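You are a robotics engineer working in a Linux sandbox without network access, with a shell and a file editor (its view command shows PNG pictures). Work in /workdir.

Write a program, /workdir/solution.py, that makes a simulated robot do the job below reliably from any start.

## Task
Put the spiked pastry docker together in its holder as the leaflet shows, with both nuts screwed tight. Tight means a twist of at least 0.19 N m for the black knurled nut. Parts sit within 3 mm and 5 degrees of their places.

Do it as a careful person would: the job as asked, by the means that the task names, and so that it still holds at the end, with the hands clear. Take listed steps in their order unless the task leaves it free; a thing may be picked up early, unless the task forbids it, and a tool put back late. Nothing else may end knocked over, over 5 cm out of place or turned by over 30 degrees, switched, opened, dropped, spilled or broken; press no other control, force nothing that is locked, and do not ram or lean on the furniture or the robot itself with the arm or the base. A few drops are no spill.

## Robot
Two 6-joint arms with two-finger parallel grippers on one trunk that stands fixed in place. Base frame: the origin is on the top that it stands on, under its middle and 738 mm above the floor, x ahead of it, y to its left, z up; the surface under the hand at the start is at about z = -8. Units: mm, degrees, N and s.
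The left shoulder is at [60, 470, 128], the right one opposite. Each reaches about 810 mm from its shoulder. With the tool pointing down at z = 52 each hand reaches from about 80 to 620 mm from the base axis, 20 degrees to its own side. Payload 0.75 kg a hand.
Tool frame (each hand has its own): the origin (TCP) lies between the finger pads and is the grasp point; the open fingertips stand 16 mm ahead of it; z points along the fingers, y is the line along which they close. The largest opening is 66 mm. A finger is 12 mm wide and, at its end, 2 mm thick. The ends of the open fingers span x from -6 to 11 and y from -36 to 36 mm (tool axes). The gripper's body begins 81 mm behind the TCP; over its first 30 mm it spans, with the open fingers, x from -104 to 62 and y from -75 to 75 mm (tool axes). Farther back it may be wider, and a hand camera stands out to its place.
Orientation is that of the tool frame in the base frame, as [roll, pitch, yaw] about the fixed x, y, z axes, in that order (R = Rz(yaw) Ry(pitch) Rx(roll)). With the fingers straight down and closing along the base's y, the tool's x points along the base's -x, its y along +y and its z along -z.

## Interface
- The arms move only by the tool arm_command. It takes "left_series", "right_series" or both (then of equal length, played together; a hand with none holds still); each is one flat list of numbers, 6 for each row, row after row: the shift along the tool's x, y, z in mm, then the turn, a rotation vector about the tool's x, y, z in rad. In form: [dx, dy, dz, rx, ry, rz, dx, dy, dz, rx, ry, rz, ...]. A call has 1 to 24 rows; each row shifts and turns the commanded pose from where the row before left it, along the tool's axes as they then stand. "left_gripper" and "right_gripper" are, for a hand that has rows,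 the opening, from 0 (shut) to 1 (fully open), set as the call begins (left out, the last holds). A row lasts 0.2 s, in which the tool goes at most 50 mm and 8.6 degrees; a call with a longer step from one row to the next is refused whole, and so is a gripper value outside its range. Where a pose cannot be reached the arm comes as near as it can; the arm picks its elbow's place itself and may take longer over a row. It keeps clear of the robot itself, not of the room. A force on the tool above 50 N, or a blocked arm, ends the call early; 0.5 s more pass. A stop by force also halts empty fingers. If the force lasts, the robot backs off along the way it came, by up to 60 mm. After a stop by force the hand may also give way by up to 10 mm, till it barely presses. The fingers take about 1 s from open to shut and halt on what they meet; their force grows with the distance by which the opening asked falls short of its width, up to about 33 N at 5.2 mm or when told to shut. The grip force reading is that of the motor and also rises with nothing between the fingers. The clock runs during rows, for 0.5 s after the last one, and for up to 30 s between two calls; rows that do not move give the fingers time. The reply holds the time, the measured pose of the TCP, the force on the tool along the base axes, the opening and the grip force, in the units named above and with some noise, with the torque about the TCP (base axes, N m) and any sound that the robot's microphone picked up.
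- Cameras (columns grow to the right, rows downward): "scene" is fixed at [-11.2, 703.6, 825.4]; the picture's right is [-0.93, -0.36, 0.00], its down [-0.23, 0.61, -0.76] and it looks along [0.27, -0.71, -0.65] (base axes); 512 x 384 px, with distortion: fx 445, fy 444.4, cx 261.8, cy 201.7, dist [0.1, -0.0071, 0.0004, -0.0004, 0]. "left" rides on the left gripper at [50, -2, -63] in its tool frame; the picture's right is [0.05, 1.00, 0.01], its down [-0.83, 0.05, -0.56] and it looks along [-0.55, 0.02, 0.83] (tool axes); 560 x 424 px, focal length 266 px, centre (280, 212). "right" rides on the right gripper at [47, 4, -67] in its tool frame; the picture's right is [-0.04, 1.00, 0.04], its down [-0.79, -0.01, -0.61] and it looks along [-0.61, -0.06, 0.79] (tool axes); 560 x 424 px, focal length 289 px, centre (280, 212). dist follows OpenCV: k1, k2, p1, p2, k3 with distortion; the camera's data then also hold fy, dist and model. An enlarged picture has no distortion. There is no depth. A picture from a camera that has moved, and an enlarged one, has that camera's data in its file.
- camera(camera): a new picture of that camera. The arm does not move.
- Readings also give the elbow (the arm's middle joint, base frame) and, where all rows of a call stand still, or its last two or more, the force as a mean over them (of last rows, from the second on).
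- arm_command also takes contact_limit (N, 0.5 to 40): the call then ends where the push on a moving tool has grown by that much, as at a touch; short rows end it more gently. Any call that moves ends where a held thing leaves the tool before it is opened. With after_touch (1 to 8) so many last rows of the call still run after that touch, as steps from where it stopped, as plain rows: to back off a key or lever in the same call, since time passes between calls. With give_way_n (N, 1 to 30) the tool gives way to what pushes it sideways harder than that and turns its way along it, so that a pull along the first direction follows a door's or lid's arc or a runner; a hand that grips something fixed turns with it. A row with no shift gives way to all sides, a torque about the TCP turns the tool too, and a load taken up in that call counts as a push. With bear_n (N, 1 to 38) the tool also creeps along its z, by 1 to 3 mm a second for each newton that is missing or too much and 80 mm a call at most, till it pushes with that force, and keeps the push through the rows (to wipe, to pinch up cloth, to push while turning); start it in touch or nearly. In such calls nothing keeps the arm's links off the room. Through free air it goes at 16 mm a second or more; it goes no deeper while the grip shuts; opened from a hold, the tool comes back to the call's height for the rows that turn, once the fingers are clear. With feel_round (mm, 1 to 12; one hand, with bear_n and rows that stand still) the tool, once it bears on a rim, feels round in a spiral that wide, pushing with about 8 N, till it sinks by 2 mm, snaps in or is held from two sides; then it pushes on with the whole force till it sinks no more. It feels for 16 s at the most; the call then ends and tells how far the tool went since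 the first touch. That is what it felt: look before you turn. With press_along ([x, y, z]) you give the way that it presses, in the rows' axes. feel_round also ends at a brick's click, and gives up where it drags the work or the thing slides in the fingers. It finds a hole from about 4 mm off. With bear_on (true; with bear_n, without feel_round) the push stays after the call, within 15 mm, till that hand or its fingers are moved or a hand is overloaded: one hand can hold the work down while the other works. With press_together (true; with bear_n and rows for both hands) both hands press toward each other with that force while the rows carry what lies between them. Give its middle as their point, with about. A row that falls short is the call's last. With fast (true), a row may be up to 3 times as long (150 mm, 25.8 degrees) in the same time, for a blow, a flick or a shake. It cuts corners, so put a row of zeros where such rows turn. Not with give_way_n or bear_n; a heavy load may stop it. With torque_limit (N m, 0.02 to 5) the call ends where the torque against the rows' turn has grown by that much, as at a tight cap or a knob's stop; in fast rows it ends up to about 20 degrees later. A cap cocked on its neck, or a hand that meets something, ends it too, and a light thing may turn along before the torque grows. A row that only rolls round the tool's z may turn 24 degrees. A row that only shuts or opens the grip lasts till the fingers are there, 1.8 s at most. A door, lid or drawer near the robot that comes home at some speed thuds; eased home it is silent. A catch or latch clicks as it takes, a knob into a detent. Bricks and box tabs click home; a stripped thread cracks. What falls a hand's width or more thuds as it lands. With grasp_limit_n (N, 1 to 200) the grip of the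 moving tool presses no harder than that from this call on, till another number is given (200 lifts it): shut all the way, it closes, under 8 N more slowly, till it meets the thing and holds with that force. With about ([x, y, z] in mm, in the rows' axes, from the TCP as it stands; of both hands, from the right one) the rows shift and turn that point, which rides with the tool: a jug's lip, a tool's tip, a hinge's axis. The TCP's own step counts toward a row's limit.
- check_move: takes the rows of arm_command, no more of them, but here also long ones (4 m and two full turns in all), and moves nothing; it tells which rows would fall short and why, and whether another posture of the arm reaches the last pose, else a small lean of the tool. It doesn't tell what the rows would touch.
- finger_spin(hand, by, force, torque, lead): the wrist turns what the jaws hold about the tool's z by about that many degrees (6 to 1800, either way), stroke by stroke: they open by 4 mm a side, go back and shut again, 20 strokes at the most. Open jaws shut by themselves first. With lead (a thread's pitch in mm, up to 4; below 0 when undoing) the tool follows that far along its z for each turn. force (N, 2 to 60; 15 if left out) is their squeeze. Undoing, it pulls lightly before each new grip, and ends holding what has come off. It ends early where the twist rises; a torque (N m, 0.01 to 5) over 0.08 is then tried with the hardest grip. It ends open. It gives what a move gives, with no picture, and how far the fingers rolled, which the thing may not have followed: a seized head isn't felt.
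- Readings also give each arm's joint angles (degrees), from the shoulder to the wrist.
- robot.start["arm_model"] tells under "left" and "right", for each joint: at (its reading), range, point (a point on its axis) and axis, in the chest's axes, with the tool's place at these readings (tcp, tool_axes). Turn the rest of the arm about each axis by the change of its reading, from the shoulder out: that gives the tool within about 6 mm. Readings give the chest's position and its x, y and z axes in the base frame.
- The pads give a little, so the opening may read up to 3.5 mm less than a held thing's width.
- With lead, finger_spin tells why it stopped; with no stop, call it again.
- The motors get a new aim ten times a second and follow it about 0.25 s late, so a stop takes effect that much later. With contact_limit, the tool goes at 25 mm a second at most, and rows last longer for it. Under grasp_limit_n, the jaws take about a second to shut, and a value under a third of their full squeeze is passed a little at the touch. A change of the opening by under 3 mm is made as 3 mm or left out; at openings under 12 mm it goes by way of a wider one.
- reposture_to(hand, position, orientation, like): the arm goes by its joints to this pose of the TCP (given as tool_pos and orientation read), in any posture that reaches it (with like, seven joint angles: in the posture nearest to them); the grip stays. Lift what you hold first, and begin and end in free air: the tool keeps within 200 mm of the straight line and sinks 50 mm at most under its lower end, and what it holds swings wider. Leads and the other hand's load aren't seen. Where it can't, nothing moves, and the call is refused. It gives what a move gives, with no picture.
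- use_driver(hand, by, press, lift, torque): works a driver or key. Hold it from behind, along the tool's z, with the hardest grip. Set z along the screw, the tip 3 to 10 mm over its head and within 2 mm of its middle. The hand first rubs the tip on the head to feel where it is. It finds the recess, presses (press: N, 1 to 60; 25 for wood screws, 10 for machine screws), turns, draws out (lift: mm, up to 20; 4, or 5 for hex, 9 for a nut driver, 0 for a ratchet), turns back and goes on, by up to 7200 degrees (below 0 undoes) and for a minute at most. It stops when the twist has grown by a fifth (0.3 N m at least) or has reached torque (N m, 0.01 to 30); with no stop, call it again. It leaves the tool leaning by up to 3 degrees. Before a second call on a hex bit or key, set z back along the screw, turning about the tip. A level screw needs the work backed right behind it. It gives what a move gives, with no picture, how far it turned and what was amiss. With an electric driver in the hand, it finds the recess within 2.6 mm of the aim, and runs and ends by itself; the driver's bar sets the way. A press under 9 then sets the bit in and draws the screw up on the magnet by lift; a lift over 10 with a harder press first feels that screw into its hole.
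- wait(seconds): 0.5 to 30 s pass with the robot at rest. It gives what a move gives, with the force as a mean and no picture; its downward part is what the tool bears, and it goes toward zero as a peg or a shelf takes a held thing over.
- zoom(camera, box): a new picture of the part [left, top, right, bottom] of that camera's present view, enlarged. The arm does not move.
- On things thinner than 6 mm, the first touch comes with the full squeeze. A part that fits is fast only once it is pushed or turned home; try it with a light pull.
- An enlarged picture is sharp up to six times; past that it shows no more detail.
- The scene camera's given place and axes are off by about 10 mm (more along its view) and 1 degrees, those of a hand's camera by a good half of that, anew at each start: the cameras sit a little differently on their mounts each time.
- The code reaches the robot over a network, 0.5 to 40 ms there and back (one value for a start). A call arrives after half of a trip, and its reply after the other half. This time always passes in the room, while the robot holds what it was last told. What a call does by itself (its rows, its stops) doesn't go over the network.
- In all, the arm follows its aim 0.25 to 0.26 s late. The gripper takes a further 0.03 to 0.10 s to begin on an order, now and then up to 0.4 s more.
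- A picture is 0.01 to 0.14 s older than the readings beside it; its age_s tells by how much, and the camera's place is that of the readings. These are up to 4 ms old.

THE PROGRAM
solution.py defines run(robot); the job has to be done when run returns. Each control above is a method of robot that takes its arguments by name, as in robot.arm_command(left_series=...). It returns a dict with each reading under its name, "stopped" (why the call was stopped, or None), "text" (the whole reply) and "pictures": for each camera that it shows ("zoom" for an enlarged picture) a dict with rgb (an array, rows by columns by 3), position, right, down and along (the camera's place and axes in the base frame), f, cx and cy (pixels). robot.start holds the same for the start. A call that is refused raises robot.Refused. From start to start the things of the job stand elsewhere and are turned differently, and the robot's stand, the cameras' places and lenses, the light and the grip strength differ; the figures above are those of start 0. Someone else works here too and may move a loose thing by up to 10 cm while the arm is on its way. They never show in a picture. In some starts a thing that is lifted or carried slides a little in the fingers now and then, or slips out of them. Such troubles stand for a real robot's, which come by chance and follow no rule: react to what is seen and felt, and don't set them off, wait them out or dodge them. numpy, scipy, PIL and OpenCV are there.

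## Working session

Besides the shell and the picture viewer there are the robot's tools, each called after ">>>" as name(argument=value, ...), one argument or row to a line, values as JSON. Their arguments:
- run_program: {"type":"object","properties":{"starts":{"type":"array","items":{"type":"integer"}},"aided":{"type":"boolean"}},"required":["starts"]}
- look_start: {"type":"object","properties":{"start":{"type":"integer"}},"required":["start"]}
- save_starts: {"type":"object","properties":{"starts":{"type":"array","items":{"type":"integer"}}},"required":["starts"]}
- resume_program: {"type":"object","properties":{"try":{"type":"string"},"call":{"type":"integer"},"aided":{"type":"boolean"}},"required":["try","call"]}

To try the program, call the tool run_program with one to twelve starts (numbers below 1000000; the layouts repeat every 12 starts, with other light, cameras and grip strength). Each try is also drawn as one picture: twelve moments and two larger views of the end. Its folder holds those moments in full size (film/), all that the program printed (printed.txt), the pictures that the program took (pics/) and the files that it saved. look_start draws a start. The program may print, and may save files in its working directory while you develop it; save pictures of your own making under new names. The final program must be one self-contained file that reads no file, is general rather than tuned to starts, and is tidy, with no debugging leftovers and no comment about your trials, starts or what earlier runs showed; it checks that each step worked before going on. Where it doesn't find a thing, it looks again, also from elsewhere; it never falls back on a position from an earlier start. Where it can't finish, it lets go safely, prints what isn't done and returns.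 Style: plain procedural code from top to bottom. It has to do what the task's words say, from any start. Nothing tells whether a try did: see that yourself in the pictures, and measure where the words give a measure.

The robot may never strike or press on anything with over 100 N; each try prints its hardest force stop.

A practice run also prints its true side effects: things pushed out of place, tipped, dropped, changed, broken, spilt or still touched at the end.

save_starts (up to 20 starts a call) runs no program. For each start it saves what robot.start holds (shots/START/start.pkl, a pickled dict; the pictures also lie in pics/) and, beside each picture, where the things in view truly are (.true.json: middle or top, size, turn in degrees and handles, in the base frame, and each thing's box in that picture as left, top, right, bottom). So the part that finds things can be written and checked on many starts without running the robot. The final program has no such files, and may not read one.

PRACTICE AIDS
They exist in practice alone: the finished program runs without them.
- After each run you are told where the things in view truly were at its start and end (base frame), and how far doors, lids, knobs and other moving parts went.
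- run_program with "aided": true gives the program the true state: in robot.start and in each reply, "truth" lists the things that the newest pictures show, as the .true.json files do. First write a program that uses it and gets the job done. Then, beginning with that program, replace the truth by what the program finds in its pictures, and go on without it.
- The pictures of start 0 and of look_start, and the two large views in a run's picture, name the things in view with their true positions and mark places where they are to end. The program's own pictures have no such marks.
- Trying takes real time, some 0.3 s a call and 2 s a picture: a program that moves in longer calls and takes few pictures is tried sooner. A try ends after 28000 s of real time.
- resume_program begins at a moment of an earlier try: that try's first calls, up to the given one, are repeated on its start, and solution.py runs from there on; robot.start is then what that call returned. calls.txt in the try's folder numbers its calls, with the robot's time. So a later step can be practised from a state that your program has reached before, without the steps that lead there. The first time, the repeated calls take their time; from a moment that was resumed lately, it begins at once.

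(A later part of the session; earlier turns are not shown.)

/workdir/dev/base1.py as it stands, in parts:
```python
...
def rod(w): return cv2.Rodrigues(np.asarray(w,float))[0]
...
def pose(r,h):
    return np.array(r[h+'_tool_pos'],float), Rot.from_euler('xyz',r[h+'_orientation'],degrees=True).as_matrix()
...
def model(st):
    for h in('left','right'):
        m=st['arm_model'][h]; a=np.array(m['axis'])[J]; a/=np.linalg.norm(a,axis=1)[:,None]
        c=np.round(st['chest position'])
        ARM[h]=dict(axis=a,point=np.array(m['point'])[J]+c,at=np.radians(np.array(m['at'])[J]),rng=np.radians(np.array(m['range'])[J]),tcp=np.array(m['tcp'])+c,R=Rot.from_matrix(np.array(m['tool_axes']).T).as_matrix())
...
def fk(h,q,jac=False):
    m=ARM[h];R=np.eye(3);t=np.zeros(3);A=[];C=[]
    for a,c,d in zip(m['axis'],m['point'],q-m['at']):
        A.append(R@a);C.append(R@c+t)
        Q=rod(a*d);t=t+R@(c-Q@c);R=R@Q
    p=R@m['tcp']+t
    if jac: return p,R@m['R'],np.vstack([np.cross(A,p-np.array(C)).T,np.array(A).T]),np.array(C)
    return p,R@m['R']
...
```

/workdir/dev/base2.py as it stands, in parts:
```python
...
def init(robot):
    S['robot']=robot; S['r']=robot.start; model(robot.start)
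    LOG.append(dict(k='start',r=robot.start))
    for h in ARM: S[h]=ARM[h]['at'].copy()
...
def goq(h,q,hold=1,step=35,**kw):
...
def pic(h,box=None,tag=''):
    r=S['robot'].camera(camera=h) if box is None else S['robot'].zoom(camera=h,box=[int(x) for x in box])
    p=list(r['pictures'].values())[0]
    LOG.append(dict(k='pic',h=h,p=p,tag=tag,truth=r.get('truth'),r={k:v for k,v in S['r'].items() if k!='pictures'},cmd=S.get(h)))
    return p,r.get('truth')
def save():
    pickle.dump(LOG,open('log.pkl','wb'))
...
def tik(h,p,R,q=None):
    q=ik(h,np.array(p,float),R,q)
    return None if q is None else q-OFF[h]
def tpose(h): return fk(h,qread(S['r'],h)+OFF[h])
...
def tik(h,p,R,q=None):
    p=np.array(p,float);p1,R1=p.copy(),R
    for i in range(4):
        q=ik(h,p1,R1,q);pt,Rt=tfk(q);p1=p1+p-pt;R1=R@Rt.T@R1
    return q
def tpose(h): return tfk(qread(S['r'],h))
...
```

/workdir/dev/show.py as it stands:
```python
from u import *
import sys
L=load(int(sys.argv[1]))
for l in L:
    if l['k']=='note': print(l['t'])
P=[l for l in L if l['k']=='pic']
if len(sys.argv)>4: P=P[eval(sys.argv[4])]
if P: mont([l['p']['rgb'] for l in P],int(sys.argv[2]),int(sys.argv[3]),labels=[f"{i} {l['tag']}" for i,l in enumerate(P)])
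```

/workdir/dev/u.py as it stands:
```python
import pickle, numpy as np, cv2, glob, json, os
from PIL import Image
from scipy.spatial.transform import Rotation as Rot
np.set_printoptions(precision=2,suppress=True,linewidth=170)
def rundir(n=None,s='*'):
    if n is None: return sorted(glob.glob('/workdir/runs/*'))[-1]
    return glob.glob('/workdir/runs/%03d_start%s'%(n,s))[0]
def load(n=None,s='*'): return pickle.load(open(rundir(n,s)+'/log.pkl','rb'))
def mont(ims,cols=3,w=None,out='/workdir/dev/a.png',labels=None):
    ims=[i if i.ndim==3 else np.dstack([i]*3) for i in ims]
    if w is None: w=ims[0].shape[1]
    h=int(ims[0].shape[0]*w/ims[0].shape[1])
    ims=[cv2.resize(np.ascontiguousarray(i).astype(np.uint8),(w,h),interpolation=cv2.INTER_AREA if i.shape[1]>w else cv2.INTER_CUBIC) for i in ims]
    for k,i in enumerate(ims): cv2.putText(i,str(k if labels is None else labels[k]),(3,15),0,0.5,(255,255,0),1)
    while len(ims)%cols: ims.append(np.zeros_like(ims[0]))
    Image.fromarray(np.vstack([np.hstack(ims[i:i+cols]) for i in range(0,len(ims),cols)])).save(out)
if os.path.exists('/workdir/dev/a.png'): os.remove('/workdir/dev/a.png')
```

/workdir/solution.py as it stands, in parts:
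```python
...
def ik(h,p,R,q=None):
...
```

```bash
cd /workdir/dev; python show.py 14 4 400 "slice(-8,None)" | cut -c1-200 | tail -62
```

```text
   truth [('de arm', [286.0, -94.0, 112.0], 1, 85.0), ('ed nut', [289.0, -65.0, 124.0], 1, 142.0)]
roll 34.0 None [-0.38 -0.15  8.67] cmd [ 0.13  2.19 11.17] F [1.8, 1.3, -0.2] T [0.09, 0.0, 0.08] gap 24.2 31.4 {}
roll 54.0 None [-0.46 -0.03  8.35] cmd [ 0.11  2.17 11.14] F [0.1, 0.3, 0.5] T [0.09, 0.06, 0.06] gap 24.2 30.7 {}
roll 74.1 None [-0.57  0.28  8.3 ] cmd [ 0.08  2.16 11.11] F [-0.7, -0.5, -0.1] T [0.17, -0.09, 0.07] gap 24.2 30.9 {}
   truth [('de arm', [286.0, -94.0, 112.0], 1, 85.0), ('ed nut', [288.0, -65.0, 124.0], 1, 82.0)]
roll 94.1 None [-0.79  0.46  8.33] cmd [ 0.05  2.15 11.07] F [-0.2, 0.1, 0.5] T [0.16, -0.03, 0.1] gap 24.2 31.5 {}
roll 113.9 None [-0.29  1.06  8.38] cmd [ 0.03  2.15 11.04] F [0.3, 1.8, 0.3] T [0.1, 0.07, 0.07] gap 24.2 31.0 {}
open [0.1  0.86 8.4 ] cmd [ 0.03  2.15 11.04] F [1.6, 3.0, 0.0] T [0.02, 0.04, 0.06] gap 36.2 0.1 {}
roll -164.9 None [-0.15  0.27  8.37] cmd [-0.02  2.23 10.99] F [-1.2, -2.0, -1.8] T [0.07, -0.04, -0.07] gap 36.2 0.0 {}
shut [-0.13 -0.14  8.39] cmd [-0.02  2.23 10.99] F [-1.7, -2.9, 0.0] T [0.17, -0.01, 0.04] gap 24.5 31.4 {}
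roll -145.9 None [-0.34  0.05  8.39] cmd [-0.01  2.25 11.  ] F [-0.6, -0.5, -0.4] T [-0.05, 0.04, 0.09] gap 24.5 30.9 {}
roll -125.8 None [-0.56 -0.03  8.43] cmd [ 0.01  2.28 11.03] F [0.5, 1.2, 0.6] T [0.07, 0.0, 0.09] gap 24.5 30.8 {}
roll -105.8 None [-0.65  0.26  8.55] cmd [ 0.04  2.29 11.06] F [-0.2, 0.5, 1.0] T [0.13, 0.0, 0.1] gap 24.5 30.8 {}
   truth [('de arm', [287.0, -94.0, 111.0], 0, 84.0), ('ed nut', [290.0, -65.0, 122.0], 0, -17.0)]
roll -85.9 None [-0.55  0.58  8.57] cmd [ 0.07  2.3  11.1 ] F [0.7, 2.7, -0.3] T [-0.03, -0.01, 0.09] gap 24.5 31.3 {}
roll -65.8 None [-0.46  0.78  8.58] cmd [ 0.1   2.3  11.13] F [2.9, 3.5, 0.1] T [-0.1, 0.09, 0.1] gap 24.5 31.1 {}
roll -45.9 None [0.03 0.69 8.63] cmd [ 0.12  2.29 11.16] F [-0.1, 0.7, 0.4] T [0.3, -0.13, 0.07] gap 24.5 30.9 {}
   truth [('de arm', [287.0, -94.0, 111.0], 0, 85.0), ('ed nut', [289.0, -66.0, 123.0], 0, -77.0)]
roll -26.1 None [-0.17  0.51  8.74] cmd [ 0.14  2.27 11.18] F [-0.3, -1.1, -0.8] T [0.23, -0.12, 0.08] gap 24.5 31.0 {}
roll -5.7 None [0.13 0.7  8.77] cmd [ 0.14  2.25 11.19] F [3.1, 4.5, 0.9] T [-0.09, 0.06, 0.07] gap 24.5 30.6 {}
roll 14.1 None [-0.08  0.4   8.65] cmd [ 0.14  2.22 11.18] F [-1.0, -0.5, 0.3] T [0.26, -0.14, 0.09] gap 24.5 31.2 {}
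   truth [('de arm', [286.0, -94.0, 111.0], 0, 85.0), ('ed nut', [288.0, -65.0, 123.0], 0, -137.0)]
roll 33.9 None [0.03 0.29 8.67] cmd [ 0.13  2.19 11.17] F [-1.1, -4.3, 0.3] T [0.36, -0.1, 0.04] gap 24.5 31.0 {}
roll 53.8 None [0.13 0.17 8.64] cmd [ 0.11  2.17 11.14] F [-0.9, -1.9, -1.1] T [0.27, -0.17, 0.12] gap 24.5 31.2 {}
roll 74.0 None [0.02 0.44 8.6 ] cmd [ 0.08  2.16 11.11] F [-1.3, -3.9, 0.4] T [0.49, -0.22, 0.06] gap 24.5 31.3 {}
   truth [('de arm', [286.0, -94.0, 112.0], 0, 85.0), ('ed nut', [288.0, -65.0, 123.0], 0, 163.0)]
roll 94.4 None [0.11 0.33 8.56] cmd [ 0.05  2.15 11.07] F [1.7, 1.1, -0.1] T [0.15, -0.02, 0.07] gap 24.5 30.8 {}
roll 114.0 None [0.11 0.43 8.53] cmd [ 0.03  2.15 11.04] F [1.0, 0.9, 0.3] T [0.13, -0.09, 0.12] gap 24.5 30.6 {}
open [0.42 0.23 8.54] cmd [ 0.03  2.15 11.04] F [1.0, 0.6, -0.6] T [0.03, 0.04, 0.09] gap 36.5 0.0 {}
roll -164.8 None [-0.27  0.11  8.47] cmd [-0.02  2.23 10.99] F [-0.1, 0.9, -0.3] T [0.01, -0.02, -0.03] gap 36.5 0.0 {}
shut [-0.06 -0.06  8.5 ] cmd [-0.02  2.23 10.99] F [0.5, -0.1, 0.0] T [0.12, 0.01, -0.1] gap 24.0 31.2 {}
roll -145.9 None [-0.17  0.25  8.48] cmd [-0.01  2.25 11.  ] F [-0.1, 0.4, -0.3] T [0.04, 0.13, 0.12] gap 24.0 31.3 {}
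roll -126.0 None [-0.25  0.14  8.52] cmd [ 0.01  2.28 11.03] F [1.3, 1.8, -0.3] T [0.05, 0.02, 0.07] gap 24.0 30.4 {}
roll -106.0 None [-0.27  0.55  8.53] cmd [ 0.04  2.29 11.06] F [-0.7, 1.0, -0.3] T [0.03, 0.09, 0.09] gap 24.0 30.9 {}
   truth [('de arm', [287.0, -94.0, 111.0], 0, 84.0), ('ed nut', [290.0, -65.0, 122.0], 0, 63.0)]
roll -86.3 None [-0.18  0.96  8.64] cmd [ 0.07  2.3  11.1 ] F [2.0, 2.9, -0.8] T [0.07, 0.01, 0.23] gap 24.0 31.2 {}
   truth [('de arm', [287.0, -94.0, 111.0], 0, 84.0), ('ed nut', [290.0, -65.0, 122.0], 0, 44.0)]
roll -83.1 None [-0.15  0.76  8.66] cmd [ 0.07  2.3  11.1 ] F [1.1, 0.7, 0.2] T [0.17, 0.14, 0.31] gap 24.0 30.8 {}
roll -80.3 None [0.05 0.25 8.81] cmd [ 0.08  2.3  11.11] F [2.7, 2.3, -0.1] T [-0.03, 0.03, 0.32] gap 24.0 31.0 {}
   truth [('de arm', [287.0, -95.0, 111.0], 0, 84.0), ('ed nut', [290.0, -66.0, 122.0], 0, 38.0)]
roll -77.4 None [0.05 0.35 8.69] cmd [ 0.08  2.3  11.11] F [2.9, 5.2, 1.4] T [-0.29, 0.16, 0.38] gap 24.0 30.5 {}
roll -74.5 None [-0.07  0.55  8.5 ] cmd [ 0.09  2.3  11.12] F [3.1, 6.8, 4.0] T [-0.37, 0.2, 0.42] gap 24.0 31.4 {}
   truth [('de arm', [287.0, -95.0, 111.0], 0, 84.0), ('ed nut', [290.0, -65.0, 122.0], 0, 32.0)]
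roll -71.6 None [-0.07  0.57  8.52] cmd [ 0.09  2.3  11.12] F [-0.3, -1.4, 0.1] T [0.09, 0.11, 0.44] gap 24.0 30.9 {}
roll -68.8 None [-0.07  0.56  8.52] cmd [ 0.09  2.3  11.13] F [2.4, 2.6, 0.4] T [-0.16, 0.11, 0.5] gap 24.0 30.9 {}
   truth [('de arm', [287.0, -95.0, 111.0], 0, 84.0), ('ed nut', [289.0, -65.0, 122.0], 0, 26.0)]
roll -65.8 None [-0.08  0.56  8.52] cmd [ 0.1   2.3  11.13] F [-0.9, -2.8, 0.6] T [0.1, -0.05, 0.52] gap 24.0 31.1 {}
roll -63.0 None [-0.06  0.56  8.53] cmd [ 0.1   2.3  11.14] F [-0.8, -1.9, 0.4] T [0.07, -0.03, 0.52] gap 24.0 31.3 {}
   truth [('de arm', [286.0, -95.0, 111.0], 0, 84.0), ('ed nut', [289.0, -65.0, 122.0], 0, 20.0)]
roll -60.1 None [-0.07  0.57  8.53] cmd [ 0.11  2.3  11.14] F [1.5, 0.8, -0.2] T [-0.03, 0.03, 0.61] gap 24.0 30.5 {}
roll -56.8 None [0.02 0.65 8.53] cmd [ 0.11  2.3  11.15] F [1.3, 1.6, 0.0] T [-0.05, 0.06, 0.64] gap 24.0 30.9 {}
   truth [('de arm', [286.0, -95.0, 111.0], 0, 84.0), ('ed nut', [289.0, -65.0, 122.0], 0, 14.0)]
roll -54.4 None [0.03 0.58 8.55] cmd [ 0.11  2.29 11.15] F [1.6, 0.5, 0.0] T [0.03, -0.04, 0.67] gap 24.0 31.4 {}
roll -51.2 None [0.03 0.66 8.55] cmd [ 0.12  2.29 11.16] F [2.5, 1.3, 0.3] T [-0.02, 0.09, 0.72] gap 24.1 31.3 {}
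   truth [('de arm', [286.0, -95.0, 111.0], 0, 84.0), ('ed nut', [289.0, -65.0, 122.0], 0, 9.0)]
roll -48.3 None [0.12 0.76 8.53] cmd [ 0.12  2.29 11.16] F [2.5, 1.5, -0.3] T [-0.02, 0.05, 0.75] gap 24.1 30.9 {}
roll -45.3 None [0.22 0.97 8.64] cmd [ 0.12  2.29 11.16] F [2.6, 2.4, 1.0] T [-0.07, -0.02, 0.66] gap 24.2 31.1 {}
   truth [('de arm', [286.0, -95.0, 111.0], 0, 84.0), ('ed nut', [290.0, -65.0, 122.0], 0, 6.0)]
roll -42.1 None [0.33 0.97 8.65] cmd [ 0.13  2.29 11.17] F [1.7, 1.2, -1.0] T [-0.06, 0.03, 0.67] gap 24.4 31.0 {}
wait [0.33 0.98 8.65] cmd [ 0.13  2.29 11.17] F [1.0, 1.7, 0.4] T [-0.08, -0.07, 0.41] gap 24.4 31.3 {}
open [-0.62 -1.21  8.54] cmd [ 0.13  2.29 11.17] F [-2.4, -3.4, -1.9] T [0.09, -0.01, 0.04] gap 36.4 0.0 {}
   truth [('de arm', [287.0, -94.0, 111.0], 0, 84.0), ('ed nut', [290.0, -65.0, 121.0], 0, 5.0)]
```

View /workdir/dev/a.png

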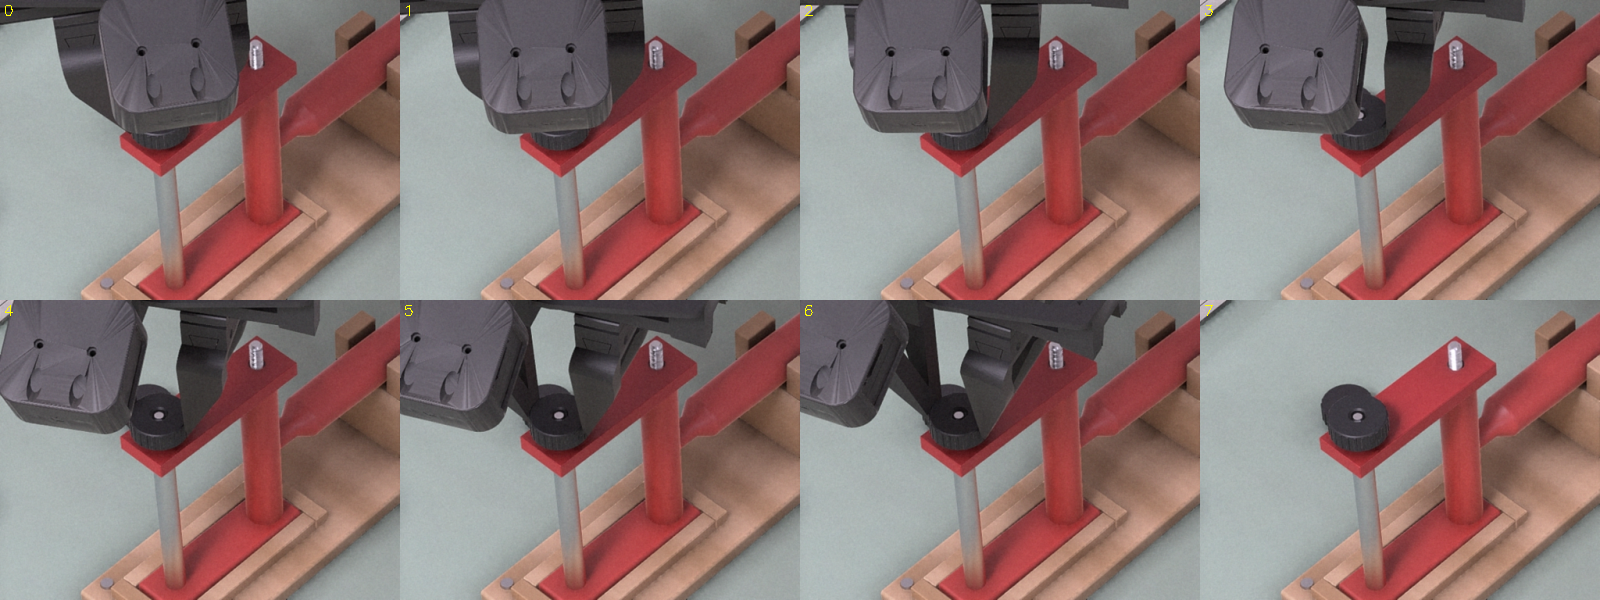

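```bash
cd /workdir; cat dev/base2.py > solution.py; cat >> solution.py <<'E'
def run(robot):
  try:
    init(robot);h='right';c=robot.start['pictures']['scene'];X=np.array([300,-200,230.])
    v=X+[0,0,90]-c['position'];v/=np.linalg.norm(v);z=np.array([0,0,-1.]);z-=v*(v@z);z/=np.linalg.norm(z);w=np.cross(v,z)
    for R,g in [(np.array([w,v,z]).T,1),(np.array([v,-w,z]).T,1),(np.array([v,-w,z]).T,.4),(np.array([-v,w,z]).T,1)]:
        goq(h,tik(h,X,R),right_gripper=g,hold=5);p,R=tpose(h)
        u=np.array([c['right'],c['down'],c['along']])@(p-R[:,2]*100-c['position']);u=u[:2]/u[2]*c['f']+[c['cx'],c['cy']];k=np.array([256,192])/2.6;u=np.clip(u,k,[512,384]-k)
        pic('scene',np.r_[u-k,u+k]);LOG[-1]['pose']=(p,R)
  finally: save()
E
```

```text
(no output)
```

>>> run_program(
  starts=[6],
  aided=true,
)

```text
start 6: the program crashed; ended at 0 s after 0 calls; force stops 0; side effects: none; picture: runs/015_start6/film.png
truly, at the start (base frame, mm): spiked wheel middle [209.0, 166.0, 3.0], turned 17.0 degrees; blue spacer middle [410.0, -50.0, 0.0], turned -122.0 degrees; spiked wheel middle [151.0, -157.0, 3.0], turned -12.0 degrees; blue spacer middle [334.0, 31.0, 0.0], turned 174.0 degrees; spiked wheel middle [335.0, 122.0, 3.0], turned -54.0 degrees; blue spacer middle [134.0, 24.0, 0.0], turned -147.0 degrees; spiked wheel middle [220.0, -309.0, 3.0], turned 18.0 degrees; side arm middle [220.0, -399.0, 14.0], turned 25.0 degrees; black knurled nut middle [343.0, -263.0, 2.0], turned 113.0 degrees; black knurled nut middle [378.0, -147.0, 2.0], turned 10.0 degrees; chestnut paste roll middle [449.0, 455.0, 16.0], turned -96.0 degrees; clear barrel middle [342.0, 395.0, 20.0], turned -75.0 degrees; red seal ring middle [359.0, 483.0,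 -2.0]; paste board middle [449.0, 455.0, -3.0], turned -96.0 degrees; piston middle [480.0, 382.0, 35.0], turned -65.0 degrees; docker frame middle [282.0, -149.0, 66.0], turned -95.0 degrees
truly, at the end (base frame, mm): spiked wheel middle [209.0, 166.0, 3.0], turned 17.0 degrees; blue spacer middle [410.0, -50.0, 0.0], turned -122.0 degrees; spiked wheel middle [151.0, -157.0, 3.0], turned -12.0 degrees; blue spacer middle [334.0, 31.0, 0.0], turned 174.0 degrees; spiked wheel middle [335.0, 122.0, 3.0], turned -54.0 degrees; blue spacer middle [134.0, 24.0, 0.0], turned -147.0 degrees; spiked wheel middle [220.0, -309.0, 3.0], turned 18.0 degrees; side arm middle [220.0, -399.0, 14.0], turned 25.0 degrees; black knurled nut middle [343.0, -263.0, 2.0], turned 113.0 degrees; black knurled nut middle [378.0, -147.0, 2.0], turned 10.0 degrees; chestnut paste roll middle [449.0, 455.0, 16.0], turned -96.0 degrees; clear barrel middle [342.0, 395.0, 20.0], turned -75.0 degrees; red seal ring middle [359.0, 483.0, -2.0]; paste board middle [449.0, 455.0, -3.0], turned -96.0 degrees; piston middle [480.0, 382.0, 35.0], turned -65.0 degrees; docker frame middle [282.0, -149.0, 66.0], turned -95.0 degrees
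Traceback (most recent call last):
  File "solution.py", line 138, in run
    goq(h,tik(h,X,R),right_gripper=g,hold=5);p,R=tpose(h)
          ~~~^^^^^^^
  File "solution.py", line 108, in tik
    q=ik(h,p1,R1,q);pt,Rt=tfk(q);p1=p1+p-pt;R1=R@Rt.T@R1
                          ~~~^^^
  File "solution.py", line 97, in tfk
    _,R,Jc,C=fk('right',q,True);A=Jc[3:].T
             ~~^^^^^^^^^^^^^^^^
  File "solution.py", line 22, in fk
    for a,c,d in zip(m['axis'],m['point'],q-m['at']):
                                          ~^~~~~~~~
TypeError: unsupported operand type(s) for -: 'NoneType' and 'float'
```

```bash
cd /workdir/dev; cat > t10.py <<'E'
from u import *
L=load(15);ims=[]
for i,l in enumerate([l for l in L if l['k']=='pic']):
    p=l['p'];P,R=l['pose'];im=cv2.resize((255*(p['rgb']/255.)**.6).astype(np.uint8),None,fx=2,fy=2,interpolation=cv2.INTER_CUBIC)
    def pr(x):
        v=np.array([p['right'],p['down'],p['along']])@(P+R@x-p['position']);return tuple(int(a) for a in 2*(v[:2]/v[2]*p['f']+[p['cx'],p['cy']]))
    ax=np.eye(3)[0 if i==0 else 1]
    for a in range(-140,141,20):
        for z in range(-240,21,20): cv2.circle(im,pr(ax*a+[0,0,z]),2,(255,0,0) if a%100==0 or z%100==0 else (255,255,0),-1)
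    cv2.putText(im,'+',pr(ax*100+[0,0,20]),0,1,(255,0,0),2)
    ims.append(im)
mont(ims,2,900)
E
python t10.py
```

```text
Traceback (most recent call last):
  File "/workdir/dev/t10.py", line 12, in <module>
    mont(ims,2,900)
    ~~~~^^^^^^^^^^^
  File "/workdir/dev/u.py", line 12, in mont
    h=int(ims[0].shape[0]*w/ims[0].shape[1])
          ~~~^^^
IndexError: list index out of range
```

View /workdir/dev/a.png

```text
The path /workdir/dev/a.png does not exist. Please provide a valid path.
```

```bash
cd /workdir; python - <<'E'
s=open('solution.py').read()
s=s.replace("for R,g in [(np.array([w,v,z]).T,1),","for R,g in [(np.array([w,v,z]).T,1),(np.array([-w,-v,z]).T,1),").replace("        goq(h,tik(h,X,R)","        q=ik(h,X,R)\n        if q is None or abs(q[5])>2.9: continue\n        goq(h,tik(h,X,R)")
open('solution.py','w').write(s)
E
sed -i 's/load(15)/load(16)/; s/ax=np.eye(3)\[0 if i==0 else 1\]/ax=np.eye(3)[0 if abs(R[:,0]@p["along"])<.6 else 1]/' dev/t10.py
```

```text
(no output)
```

>>> run_program(
  starts=[6],
  aided=true,
)

```text
start 6: the program ran to its end; ended at 16 s after 9 calls; force stops 0; side effects: none; picture: runs/016_start6/film.png
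truly, at the start (base frame, mm): spiked wheel middle [209.0, 166.0, 3.0], turned 17.0 degrees; blue spacer middle [410.0, -50.0, 0.0], turned -122.0 degrees; spiked wheel middle [151.0, -157.0, 3.0], turned -12.0 degrees; blue spacer middle [334.0, 31.0, 0.0], turned 174.0 degrees; spiked wheel middle [335.0, 122.0, 3.0], turned -54.0 degrees; blue spacer middle [134.0, 24.0, 0.0], turned -147.0 degrees; spiked wheel middle [220.0, -309.0, 3.0], turned 18.0 degrees; side arm middle [220.0, -399.0, 14.0], turned 25.0 degrees; black knurled nut middle [343.0, -263.0, 2.0], turned 113.0 degrees; black knurled nut middle [378.0, -147.0, 2.0], turned 10.0 degrees; chestnut paste roll middle [449.0, 455.0, 16.0], turned -96.0 degrees; clear barrel middle [342.0, 395.0, 20.0], turned -75.0 degrees; red seal ring middle [359.0, 483.0, -2.0]; paste board middle [449.0, 455.0, -3.0], turned -96.0 degrees; piston middle [480.0, 382.0, 35.0], turned -65.0 degrees; docker frame middle [282.0, -149.0, 66.0], turned -95.0 degrees
truly, at the end (base frame, mm): spiked wheel middle [209.0, 166.0, 3.0], turned 17.0 degrees; blue spacer middle [410.0, -50.0, 0.0], turned -122.0 degrees; spiked wheel middle [151.0, -157.0, 3.0], turned -12.0 degrees; blue spacer middle [334.0, 31.0, 0.0], turned 174.0 degrees; spiked wheel middle [335.0, 122.0, 3.0], turned -54.0 degrees; blue spacer middle [134.0, 24.0, 0.0], turned -147.0 degrees; spiked wheel middle [220.0, -309.0, 3.0], turned 18.0 degrees; side arm middle [220.0, -399.0, 14.0], turned 25.0 degrees; black knurled nut middle [343.0, -263.0, 2.0], turned 113.0 degrees; black knurled nut middle [378.0, -147.0, 2.0], turned 10.0 degrees; docker frame middle [282.0, -149.0, 66.0], turned -95.0 degrees; chestnut paste roll middle [449.0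, 455.0, 16.0], turned -96.0 degrees; clear barrel middle [342.0, 395.0, 20.0], turned -75.0 degrees; red seal ring middle [359.0, 483.0, -2.0]; paste board middle [449.0, 455.0, -3.0], turned -96.0 degrees; piston middle [480.0, 382.0, 35.0], turned -65.0 degrees
```

```bash
cd /workdir/dev; python t10.py
```

```text
(no output)
```

View /workdir/dev/a.png

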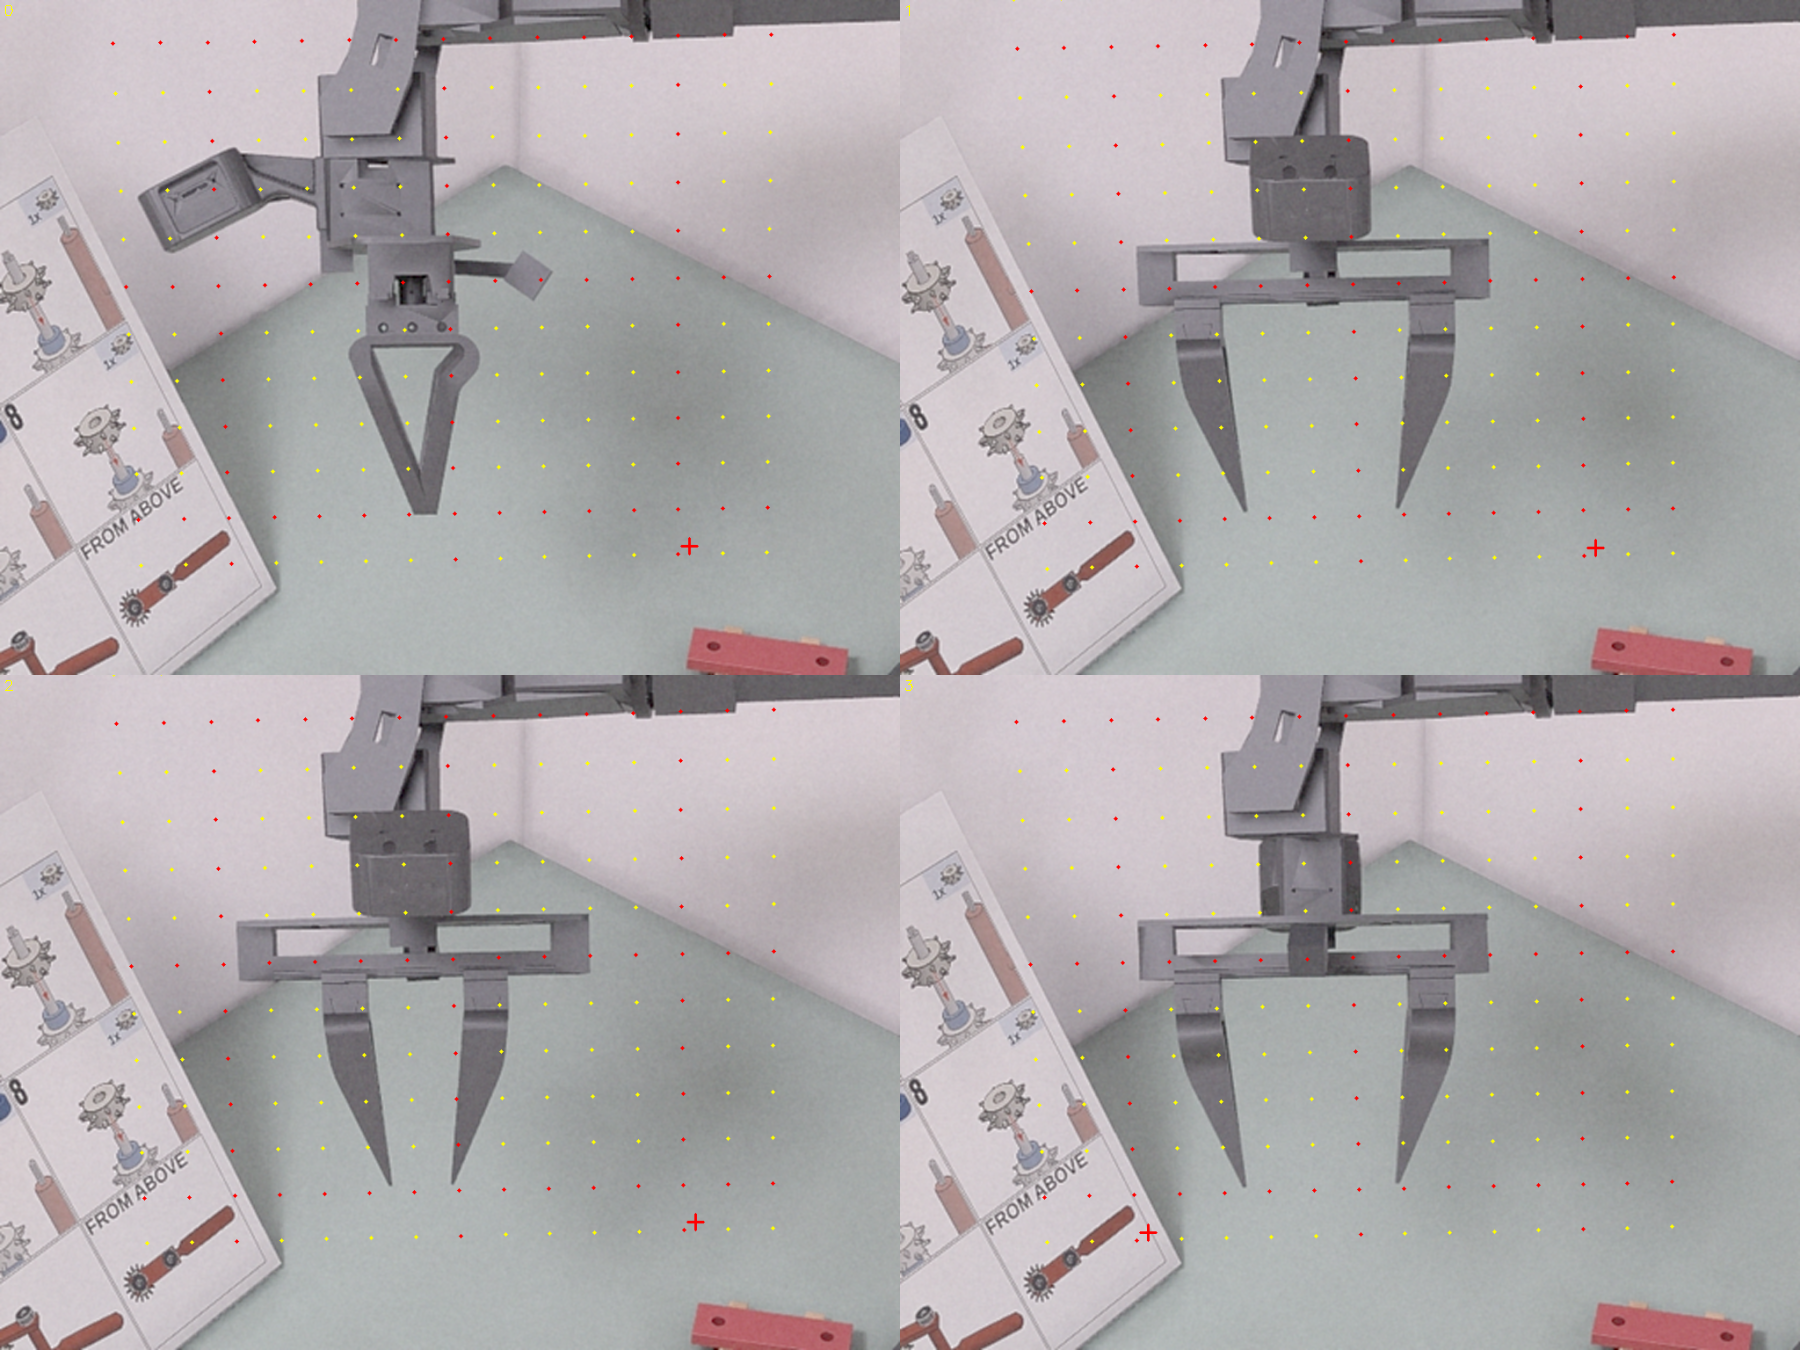

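```bash
cd /workdir/dev; cat > t11.py <<'E'
from u import *
from base1 import *
st=pickle.load(open('../shots/0/start.pkl','rb'));model(st);h='right'
c=st['pictures'][h];p0,R0=pose(st,h);mt=R0.T@(c['position']-p0);mR=R0.T@np.array([c['right'],c['down'],c['along']]).T
G=np.array([(x,y,0) for x in range(80,561,40) for y in range(-620,141,40)],float)
wt=np.exp(-((G[:,0]-270)/170)**2-((G[:,1]+130)/280)**2);wt*=7/wt.sum()
sig=np.r_[np.radians([1,1,1,3,3,3]),[8]*3,np.radians([.7]*3),[4]*3,np.radians([.6]*3)]
def pr(q,x):
    p,R=fk(h,q+x[:6]);B=rod(x[9:12]);p=B@(p-[60,-470,0])+[60,-470,0]+x[6:9];R=B@R
    C=p+R@(mt+x[12:15]);v=(G-C)@(R@rod(x[15:18])@mR);return v[:,:2]/v[:,2:]*285,v[:,2],C
rng=np.random.default_rng(0);cand=[]
while len(cand)<2500:
    q=np.radians(np.round(rng.uniform([-10,-30,30,-35,45,-160],[75,35,110,35,115,160])/5)*5)
    p,R,_,Cj=fk(h,q,True)
    if not(405<Cj[5][2]<500 and 170<p[0]<370 and 170<Cj[5][0]<420 and (R@mR)[2,2]<-.82 and R[2,2]<-.8):continue
    u,z,C=pr(q,np.zeros(18))
    vis=(z>0)&(abs(u[:,0])<255)&(abs(u[:,1])<190)&((u[:,1]<-40)|(abs(u[:,0])<75))&(np.linalg.norm((G-C)[:,:2],axis=1)<C[2]*1.15)
    Jm=np.stack([(pr(q,np.eye(18)[k]*sig*.01)[0]-u)/.01 for k in range(18)],-1)
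    cand.append((q,vis,np.einsum('n,nik,nil->kl',wt*vis,Jm,Jm)/.3**2,p))
def score(ix):
    n=sum(cand[i][1].astype(int) for i in ix)
    return np.linalg.slogdet(np.eye(18)+sum(cand[i][2] for i in ix))[1]+150*np.mean(1-.55**n)
ix=[]
for k in range(12): ix.append(max(range(len(cand)),key=lambda i:score(ix+[i])))
for k in range(12): ix[k]=max(range(len(cand)),key=lambda i:score(ix[:k]+[i]+ix[k+1:]))
ix.sort(key=lambda i:cand[i][0][5])
for i in ix: print(np.degrees(cand[i][0]).round().astype(int).tolist(),cand[i][3].round(),(cand[i][1]*wt).sum().round(1))
print(sum(cand[i][1].astype(int) for i in ix).reshape(13,-1))
s=np.sqrt(np.diag(np.linalg.inv(np.eye(18)+sum(cand[i][2] for i in ix))))*sig;print(np.degrees(s[:6]),s[12:15],np.degrees(s[15:]))
E
time python t11.py
```

```text
[70, -15, 80, -25, 115, -155] [ 216. -266.  376.] 2.7
[55, -30, 90, -25, 95, -125] [ 265. -325.  403.] 4.6
[15, -10, 70, -25, 110, -110] [ 363. -471.  402.] 4.6
[5, -25, 85, -25, 115, -95] [ 262. -529.  391.] 4.3
[70, -15, 90, -30, 85, -75] [ 267. -193.  349.] 4.3
[20, -15, 90, 35, 115, 35] [ 237. -295.  346.] 5.3
[0, -20, 95, 30, 115, 45] [ 262. -379.  335.] 4.2
[55, -5, 80, 20, 110, 65] [ 181. -185.  322.] 4.6
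[30, 15, 45, 35, 110, 140] [ 364. -170.  385.] 5.6
[5, -25, 85, 20, 90, 145] [ 334. -378.  413.] 5.1
[60, 10, 50, 0, 85, 145] [303. -50. 400.] 4.1
[75, 10, 45, -10, 95, 155] [211. -40. 415.] 5.6
[[ 4  5  5  4  4  4  4  5  3  3  3  4  5  5  4  6  6  6  6  5]
 [ 4  5  5  6  5  6  5  6  6  5  5  5  6  6  6  7  7  6  6  5]
 [ 3  5  5  6  6  6  6  6  6  6  7  6  6  7  6  8  7  7  5  5]
 [ 3  5  5  5  8  8  8  9 10  9  8  8  8  8  8  9  7  7  6  5]
 [ 3  3  5  6  5  6  7  9 10 10 10 10 10  9  8  9  8  7  6  6]
 [ 4  5  6  7  6  8  8  9 10 11 11 10 10  9  8  8  7  6  5  4]
 [ 4  4  7  7  8  9  9 10 11 12 11 11 11 10  9  8  7  6  4  4]
 [ 4  4  6  8  9  9  9  9 11 11 11 11 11 11 10  9  8  6  4  4]
 [ 4  4  6  6  8  8  8  7  9 10 10 10 11 11  9  7  6  5  4  4]
 [ 4  5  5  6  7  7  7  7  9  8  9 10 10 10  9  6  6  4  4  3]
 [ 4  5  5  6  5  6  6  6  7  6  6  8  9 10  8  6  6  4  4  4]
 [ 3  4  3  4  5  5  5  6  5  5  5  5  7  6  7  6  5  4  4  4]
 [ 3  3  3  5  4  4  4  4  4  4  5  5  5  6  5  5  5  4  4  3]]
[0.57 0.14 0.07 0.02 0.04 0.59] [0.33 0.64 0.35] [0.05 0.04 0.58]
real	0m23.683s
user	0m23.819s
sys	0m0.048s
```

```bash
cd /workdir/dev; sed -i 's/405<Cj\[5\]\[2\]<500/415<Cj[4][2]<510/; s/170<Cj\[5\]\[0\]<420/170<Cj[4][0]<420/' t11.py; python t11.py
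```

```text
[70, -5, 85, -25, 115, -125] [ 226. -239.  308.] 2.6
[65, 15, 60, -35, 110, -110] [ 326. -154.  314.] 4.1
[5, -5, 80, -25, 115, -100] [ 349. -522.  329.] 3.5
[5, -5, 80, -25, 115, -100] [ 349. -522.  329.] 3.5
[60, -5, 95, -25, 65, -90] [ 335. -147.  268.] 3.2
[50, 35, 40, 15, 115, -5] [329. -77. 226.] 2.6
[0, -20, 95, 30, 115, 45] [ 262. -379.  335.] 4.2
[55, -5, 80, 20, 110, 65] [ 181. -185.  322.] 4.6
[55, -20, 95, 10, 70, 115] [ 238. -159.  347.] 4.2
[0, -20, 95, 25, 85, 145] [ 367. -386.  338.] 4.6
[70, 5, 70, -10, 70, 145] [258. -22. 339.] 3.5
[70, 10, 65, 15, 85, 155] [171. -13. 310.] 3.6
[[ 2  3  4  3  4  5  5  4  3  3  4  4  4  4  4  4  4  4  4  2]
 [ 3  3  4  6  4  5  5  5  4  3  3  4  4  4  4  6  5  5  5  4]
 [ 3  4  4  6  4  5  5  5  6  7  7  6  6  5  5  7  6  5  5  4]
 [ 3  4  4  4  6  6  7  7  7  7  7  8  8  8  7  7  7  5  5  3]
 [ 3  4  5  5  5  5  6  6  6  8  7  8  9  9  5  7  7  6  4  4]
 [ 3  4  4  5  5  6  7  6  6  7  7  7  8  9  5  6  6  6  4  3]
 [ 3  4  4  4  6  6  6  6  7 10 10  8  9 10  6  6  7  6  4  3]
 [ 3  4  3  4  4  5  7  7  8  9  9  9 10  9  6  6  6  6  5  3]
 [ 2  3  4  5  5  6  7  7  8  9  9 10 10 10  7  6  6  6  5  4]
 [ 2  3  4  5  3  5  5  5  6  5  6  8  8  7  5  5  5  5  4  4]
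 [ 3  3  3  5  3  3  5  5  5  5  5  6  6  7  5  5  5  4  4  4]
 [ 3  3  4  5  3  3  4  5  4  4  4  4  4  5  5  5  4  3  3  4]
 [ 3  3  4  4  3  3  3  4  4  3  3  3  2  2  2  4  4  3  3  2]]
[0.57 0.11 0.07 0.02 0.04 0.59] [0.29 0.59 0.3 ] [0.05 0.04 0.58]
```

```bash
cd /workdir/dev; mkdir -p src; cat > src/a.py <<'E'
"""Puts the spiked pastry docker together in its holder."""
from types import SimpleNamespace as Record

import cv2
import numpy as np
from scipy.spatial.transform import Rotation

JOINTS = [0, 1, 3, 4, 5, 6]
SURVEY = np.radians([
    [55, -5, 80, 20, 110, 65], [55, -20, 95, 10, 70, 115], [70, 5, 70, -10, 70, 145],
    [70, 10, 65, 15, 85, 155], [0, -20, 95, 25, 85, 145], [0, -20, 95, 30, 115, 45],
    [50, 30, 45, 15, 110, -5], [60, -5, 95, -25, 65, -90], [65, 15, 60, -35, 110, -110],
    [70, -5, 85, -25, 115, -125], [5, -5, 80, -25, 115, -100]])
PARK = np.radians([-10, -25, 100, 0, 100, 0])


def rigid(shift=(0, 0, 0), degrees=(0, 0, 0)):
    pose = np.eye(4)
    pose[:3, :3] = cv2.Rodrigues(np.radians(degrees))[0]
    pose[:3, 3] = shift
    return pose


def pose_of(axes, place):
    pose = np.eye(4)
    pose[:3, :3] = Rotation.from_matrix(np.transpose(axes)).as_matrix()
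    pose[:3, 3] = place
    return pose


def miss(goal, now):
    turn = Rotation.from_matrix(goal[:3, :3] @ now[:3, :3].T).as_rotvec()
    return np.r_[goal[:3, 3] - now[:3, 3], turn]


def read_pose(reply, name):
    axes = Rotation.from_euler("xyz", reply[name + "_orientation"], degrees=True).as_matrix().T
    return pose_of(axes, reply[name + "_tool_pos"])


def make_arm(robot, name):
    model, picture = robot.start["arm_model"][name], robot.start["pictures"][name]
    chest = np.round(robot.start["chest position"])
    axes = np.array(model["axis"])[JOINTS]
    axes /= np.linalg.norm(axes, axis=1, keepdims=True)
    points = np.array(model["point"])[JOINTS] + chest
    twists = np.zeros((6, 4, 4))
    twists[:, :3, :3] = np.cross(np.eye(3), axes[:, None])
    twists[:, :3, 3] = np.cross(points, axes)
    camera = pose_of([picture["right"], picture["down"], picture["along"]], picture["position"])
    start = np.radians(model["at"])[JOINTS]
    arm = Record(robot=robot, name=name, twists=twists, start=start, aim=start, shoulder=points[1],
                 side=np.sign(axes[0, 2]), limits=np.radians(model["range"])[JOINTS],
                 tool=pose_of(model["tool_axes"], model["tcp"] + chest),
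                 mount=np.linalg.inv(read_pose(robot.start, name)) @ camera,
                 focal=picture["f"], size=np.array(picture["rgb"].shape[1::-1]),
                 errors=np.zeros(24))
    take_readings(arm, robot.start)
    return arm


def chain(arm, q):
    pose, twists = np.broadcast_to(np.eye(4), np.shape(q)[:-1] + (4, 4)), []
    for twist, angle in zip(arm.twists, (q - arm.start).T[..., None, None]):
        twists.append(pose @ twist @ np.linalg.inv(pose))
        pose = pose @ (np.eye(4) + np.sin(angle) * twist + (1 - np.cos(angle)) * (twist @ twist))
    pose, twists = pose @ arm.tool, np.array(twists)
    columns = np.concatenate([(twists @ pose)[..., :3, 3], twists[..., [2, 0, 1], [1, 2, 0]]], -1)
    return pose, np.moveaxis(columns, 0, -1)


def take_readings(arm, reply):
    q = np.radians(reply[arm.name + "_joint angles"])[JOINTS]
    pose, jacobian = chain(arm, q)
    weight = np.r_[[25] * 3, [2000] * 9]
    wanted = np.r_[miss(read_pose(reply, arm.name), pose), np.zeros(6)] * weight
    arm.q = q + np.linalg.lstsq(np.r_[jacobian, np.eye(6)] * weight[:, None], wanted, rcond=None)[0]
    arm.push = reply[arm.name + "_force"][2]
    arm.twist = reply[arm.name + "_torque"][2]
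    arm.gap = reply[arm.name + "_finger_gap"]


def drive(arm, path, gap=None):
    options = {} if gap is None else {arm.name + "_gripper": float(min(1, gap / 66))}
    for first in range(0, len(path), 24):
        stretch = np.array([arm.aim, *path[first:first + 24]])
        poses = chain(arm, stretch)[0]
        steps = np.linalg.inv(poses[:-1]) @ poses[1:]
        rows = np.c_[steps[:, :3, 3], Rotation.from_matrix(steps[:, :3, :3]).as_rotvec()]
        options[arm.name + "_series"] = rows.round(7).ravel().tolist()
        reply = arm.robot.arm_command(**options)
        take_readings(arm, reply)
        if reply["stopped"] or "out of reach" in reply["text"]:
            arm.aim = arm.q
            return False
        arm.aim = stretch[-1]
    return True


def between(arm, begin, end, stride=40):
    poses = chain(arm, np.linspace(begin, end, 11))[0]
    steps = np.array([miss(b, a) for a, b in zip(poses, poses[1:])]).reshape(10, 2, 3)
    rows = int((np.linalg.norm(steps, axis=2) * 10 / [stride, 0.14]).max()) + 1
    return list(np.linspace(begin, end, rows + 1)[1:])
E
cat > src/hook.py <<'E'


# ---- development hook ----
import pickle as _pk, traceback as _tb
_LOG=[]
def note(*a): _LOG.append(dict(k='note',t=' '.join(str(np.round(x,2)) if isinstance(x,(float,np.ndarray)) else str(x) for x in a)))
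def _pack(r):
    r=dict(r);r['pictures']={k:dict(p,rgb=cv2.imencode('.png',p['rgb'])[1]) for k,p in r.get('pictures',{}).items()};return r
class _Proxy:
    def __init__(s,r): s._r=r;s.start=r.start;s.Refused=r.Refused;_LOG.append(dict(k='start',r=_pack(r.start)))
    def __getattr__(s,n):
        def f(**kw):
            r=getattr(s._r,n)(**kw);_LOG.append(dict(k='call',n=n,kw=kw,r=_pack(r)));return r
        return f
_run=run
def run(robot):
    np.set_printoptions(precision=2,suppress=True,linewidth=200)
    try: _run(_Proxy(robot))
    finally: _pk.dump(_LOG,open('log.pkl','wb'))
E
cat > src/x1.py <<'E'
def run(robot):
    arms=[make_arm(robot,n) for n in ('right','left')]
    for arm in arms[::-1]: drive(arm,between(arm,arm.aim,PARK))
    for arm in arms:
        for q in SURVEY:
            if not drive(arm,between(arm,arm.aim,q)+[q]*2): print('short',arm.name,np.degrees(q))
            robot.camera(camera=arm.name)
            for y in (0,212):
                for x in (0,280): robot.zoom(camera=arm.name,box=[x,y,x+280,y+212])
        drive(arm,between(arm,arm.aim,PARK))
E
cat src/a.py src/x1.py src/hook.py > ../solution.py
```

```text
(no output)
```

>>> run_program(
  starts=[4],
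  aided=true,
)

```text
start 4: the program ran to its end; ended at 77 s after 136 calls; force stops 0; side effects: none; picture: runs/017_start4/film.png
truly, at the start (base frame, mm): spiked wheel middle [245.0, 44.0, 1.0], turned 34.0 degrees; blue spacer middle [129.0, 39.0, -2.0], turned 115.0 degrees; spiked wheel middle [235.0, -49.0, 1.0], turned 72.0 degrees; blue spacer middle [527.0, -222.0, -2.0], turned -28.0 degrees; spiked wheel middle [193.0, -245.0, 1.0], turned 66.0 degrees; blue spacer middle [163.0, -175.0, -2.0], turned -151.0 degrees; spiked wheel middle [377.0, 129.0, 1.0], turned -108.0 degrees; side arm middle [192.0, -339.0, 12.0], turned 164.0 degrees; black knurled nut middle [404.0, -49.0, 0.0], turned 81.0 degrees; black knurled nut middle [108.0, 85.0, 0.0], turned 37.0 degrees; docker frame middle [310.0, -112.0, 63.0], turned -87.0 degrees; docker leaflet middle [566.0, 11.0, 117.0], turned -88.0 degrees; short rest middle [191.0, -332.0, 1.0], turned -111.0 degrees; brass thumb nut middle [369.0, 341.0, 0.0], turned -137.0 degrees; brass thumb nut middle [277.0, 341.0, 0.0], turned -102.0 degrees; round knob middle [433.0, 351.0, 5.0], turned -82.0 degrees
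truly, at the end (base frame, mm): spiked wheel middle [245.0, 44.0, 1.0], turned 34.0 degrees; blue spacer middle [129.0, 39.0, -2.0], turned 115.0 degrees; spiked wheel middle [235.0, -49.0, 1.0], turned 72.0 degrees; blue spacer middle [527.0, -222.0, -2.0], turned -28.0 degrees; spiked wheel middle [193.0, -245.0, 1.0], turned 66.0 degrees; blue spacer middle [163.0, -175.0, -2.0], turned -151.0 degrees; spiked wheel middle [377.0, 129.0, 1.0], turned -108.0 degrees; side arm middle [192.0, -339.0, 12.0], turned 164.0 degrees; black knurled nut middle [404.0, -49.0, 0.0], turned 81.0 degrees; black knurled nut middle [108.0, 85.0, 0.0], turned 37.0 degrees; clear barrel middle [312.0, 458.0, 17.0], turned -99.0 degrees; red seal ring middle [259.0, 521.0, -3.0]; perforated die middle [242.0, 426.0, 9.0], turned -72.0 degrees; chestnut paste roll middle [394.0, 564.0, 13.0], turned -96.0 degrees; piston middle [402.0, 479.0, 34.0], turned -112.0 degrees; paste board middle [394.0, 564.0, -5.0], turned -96.0 degrees
```

```bash
cd /workdir/dev; cat >> u.py <<'E'
def unpack(r):
    r=dict(r);r['pictures']={k:dict(p,rgb=cv2.imdecode(p['rgb'],1)) for k,p in r['pictures'].items()};return r
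E
python - <<'E'
from u import *
L=load(17);Z=[unpack(l['r'])['pictures']['zoom'] for l in L if l.get('n')=='zoom']
print([(z['f'],z['cx'],z['cy'],z['rgb'].shape) for z in Z[:4]])
ims=[np.vstack([np.hstack([Z[i]['rgb'],Z[i+1]['rgb']]),np.hstack([Z[i+2]['rgb'],Z[i+3]['rgb']])]) for i in range(0,len(Z),4)]
mont(ims[:16],4,480)
E
```

```text
[(513.4, 560.0, 424.0, (424, 560, 3)), (513.4, 0.0, 424.0, (424, 560, 3)), (513.4, 560.0, 0.0, (424, 560, 3)), (513.4, 0.0, 0.0, (424, 560, 3))]
```

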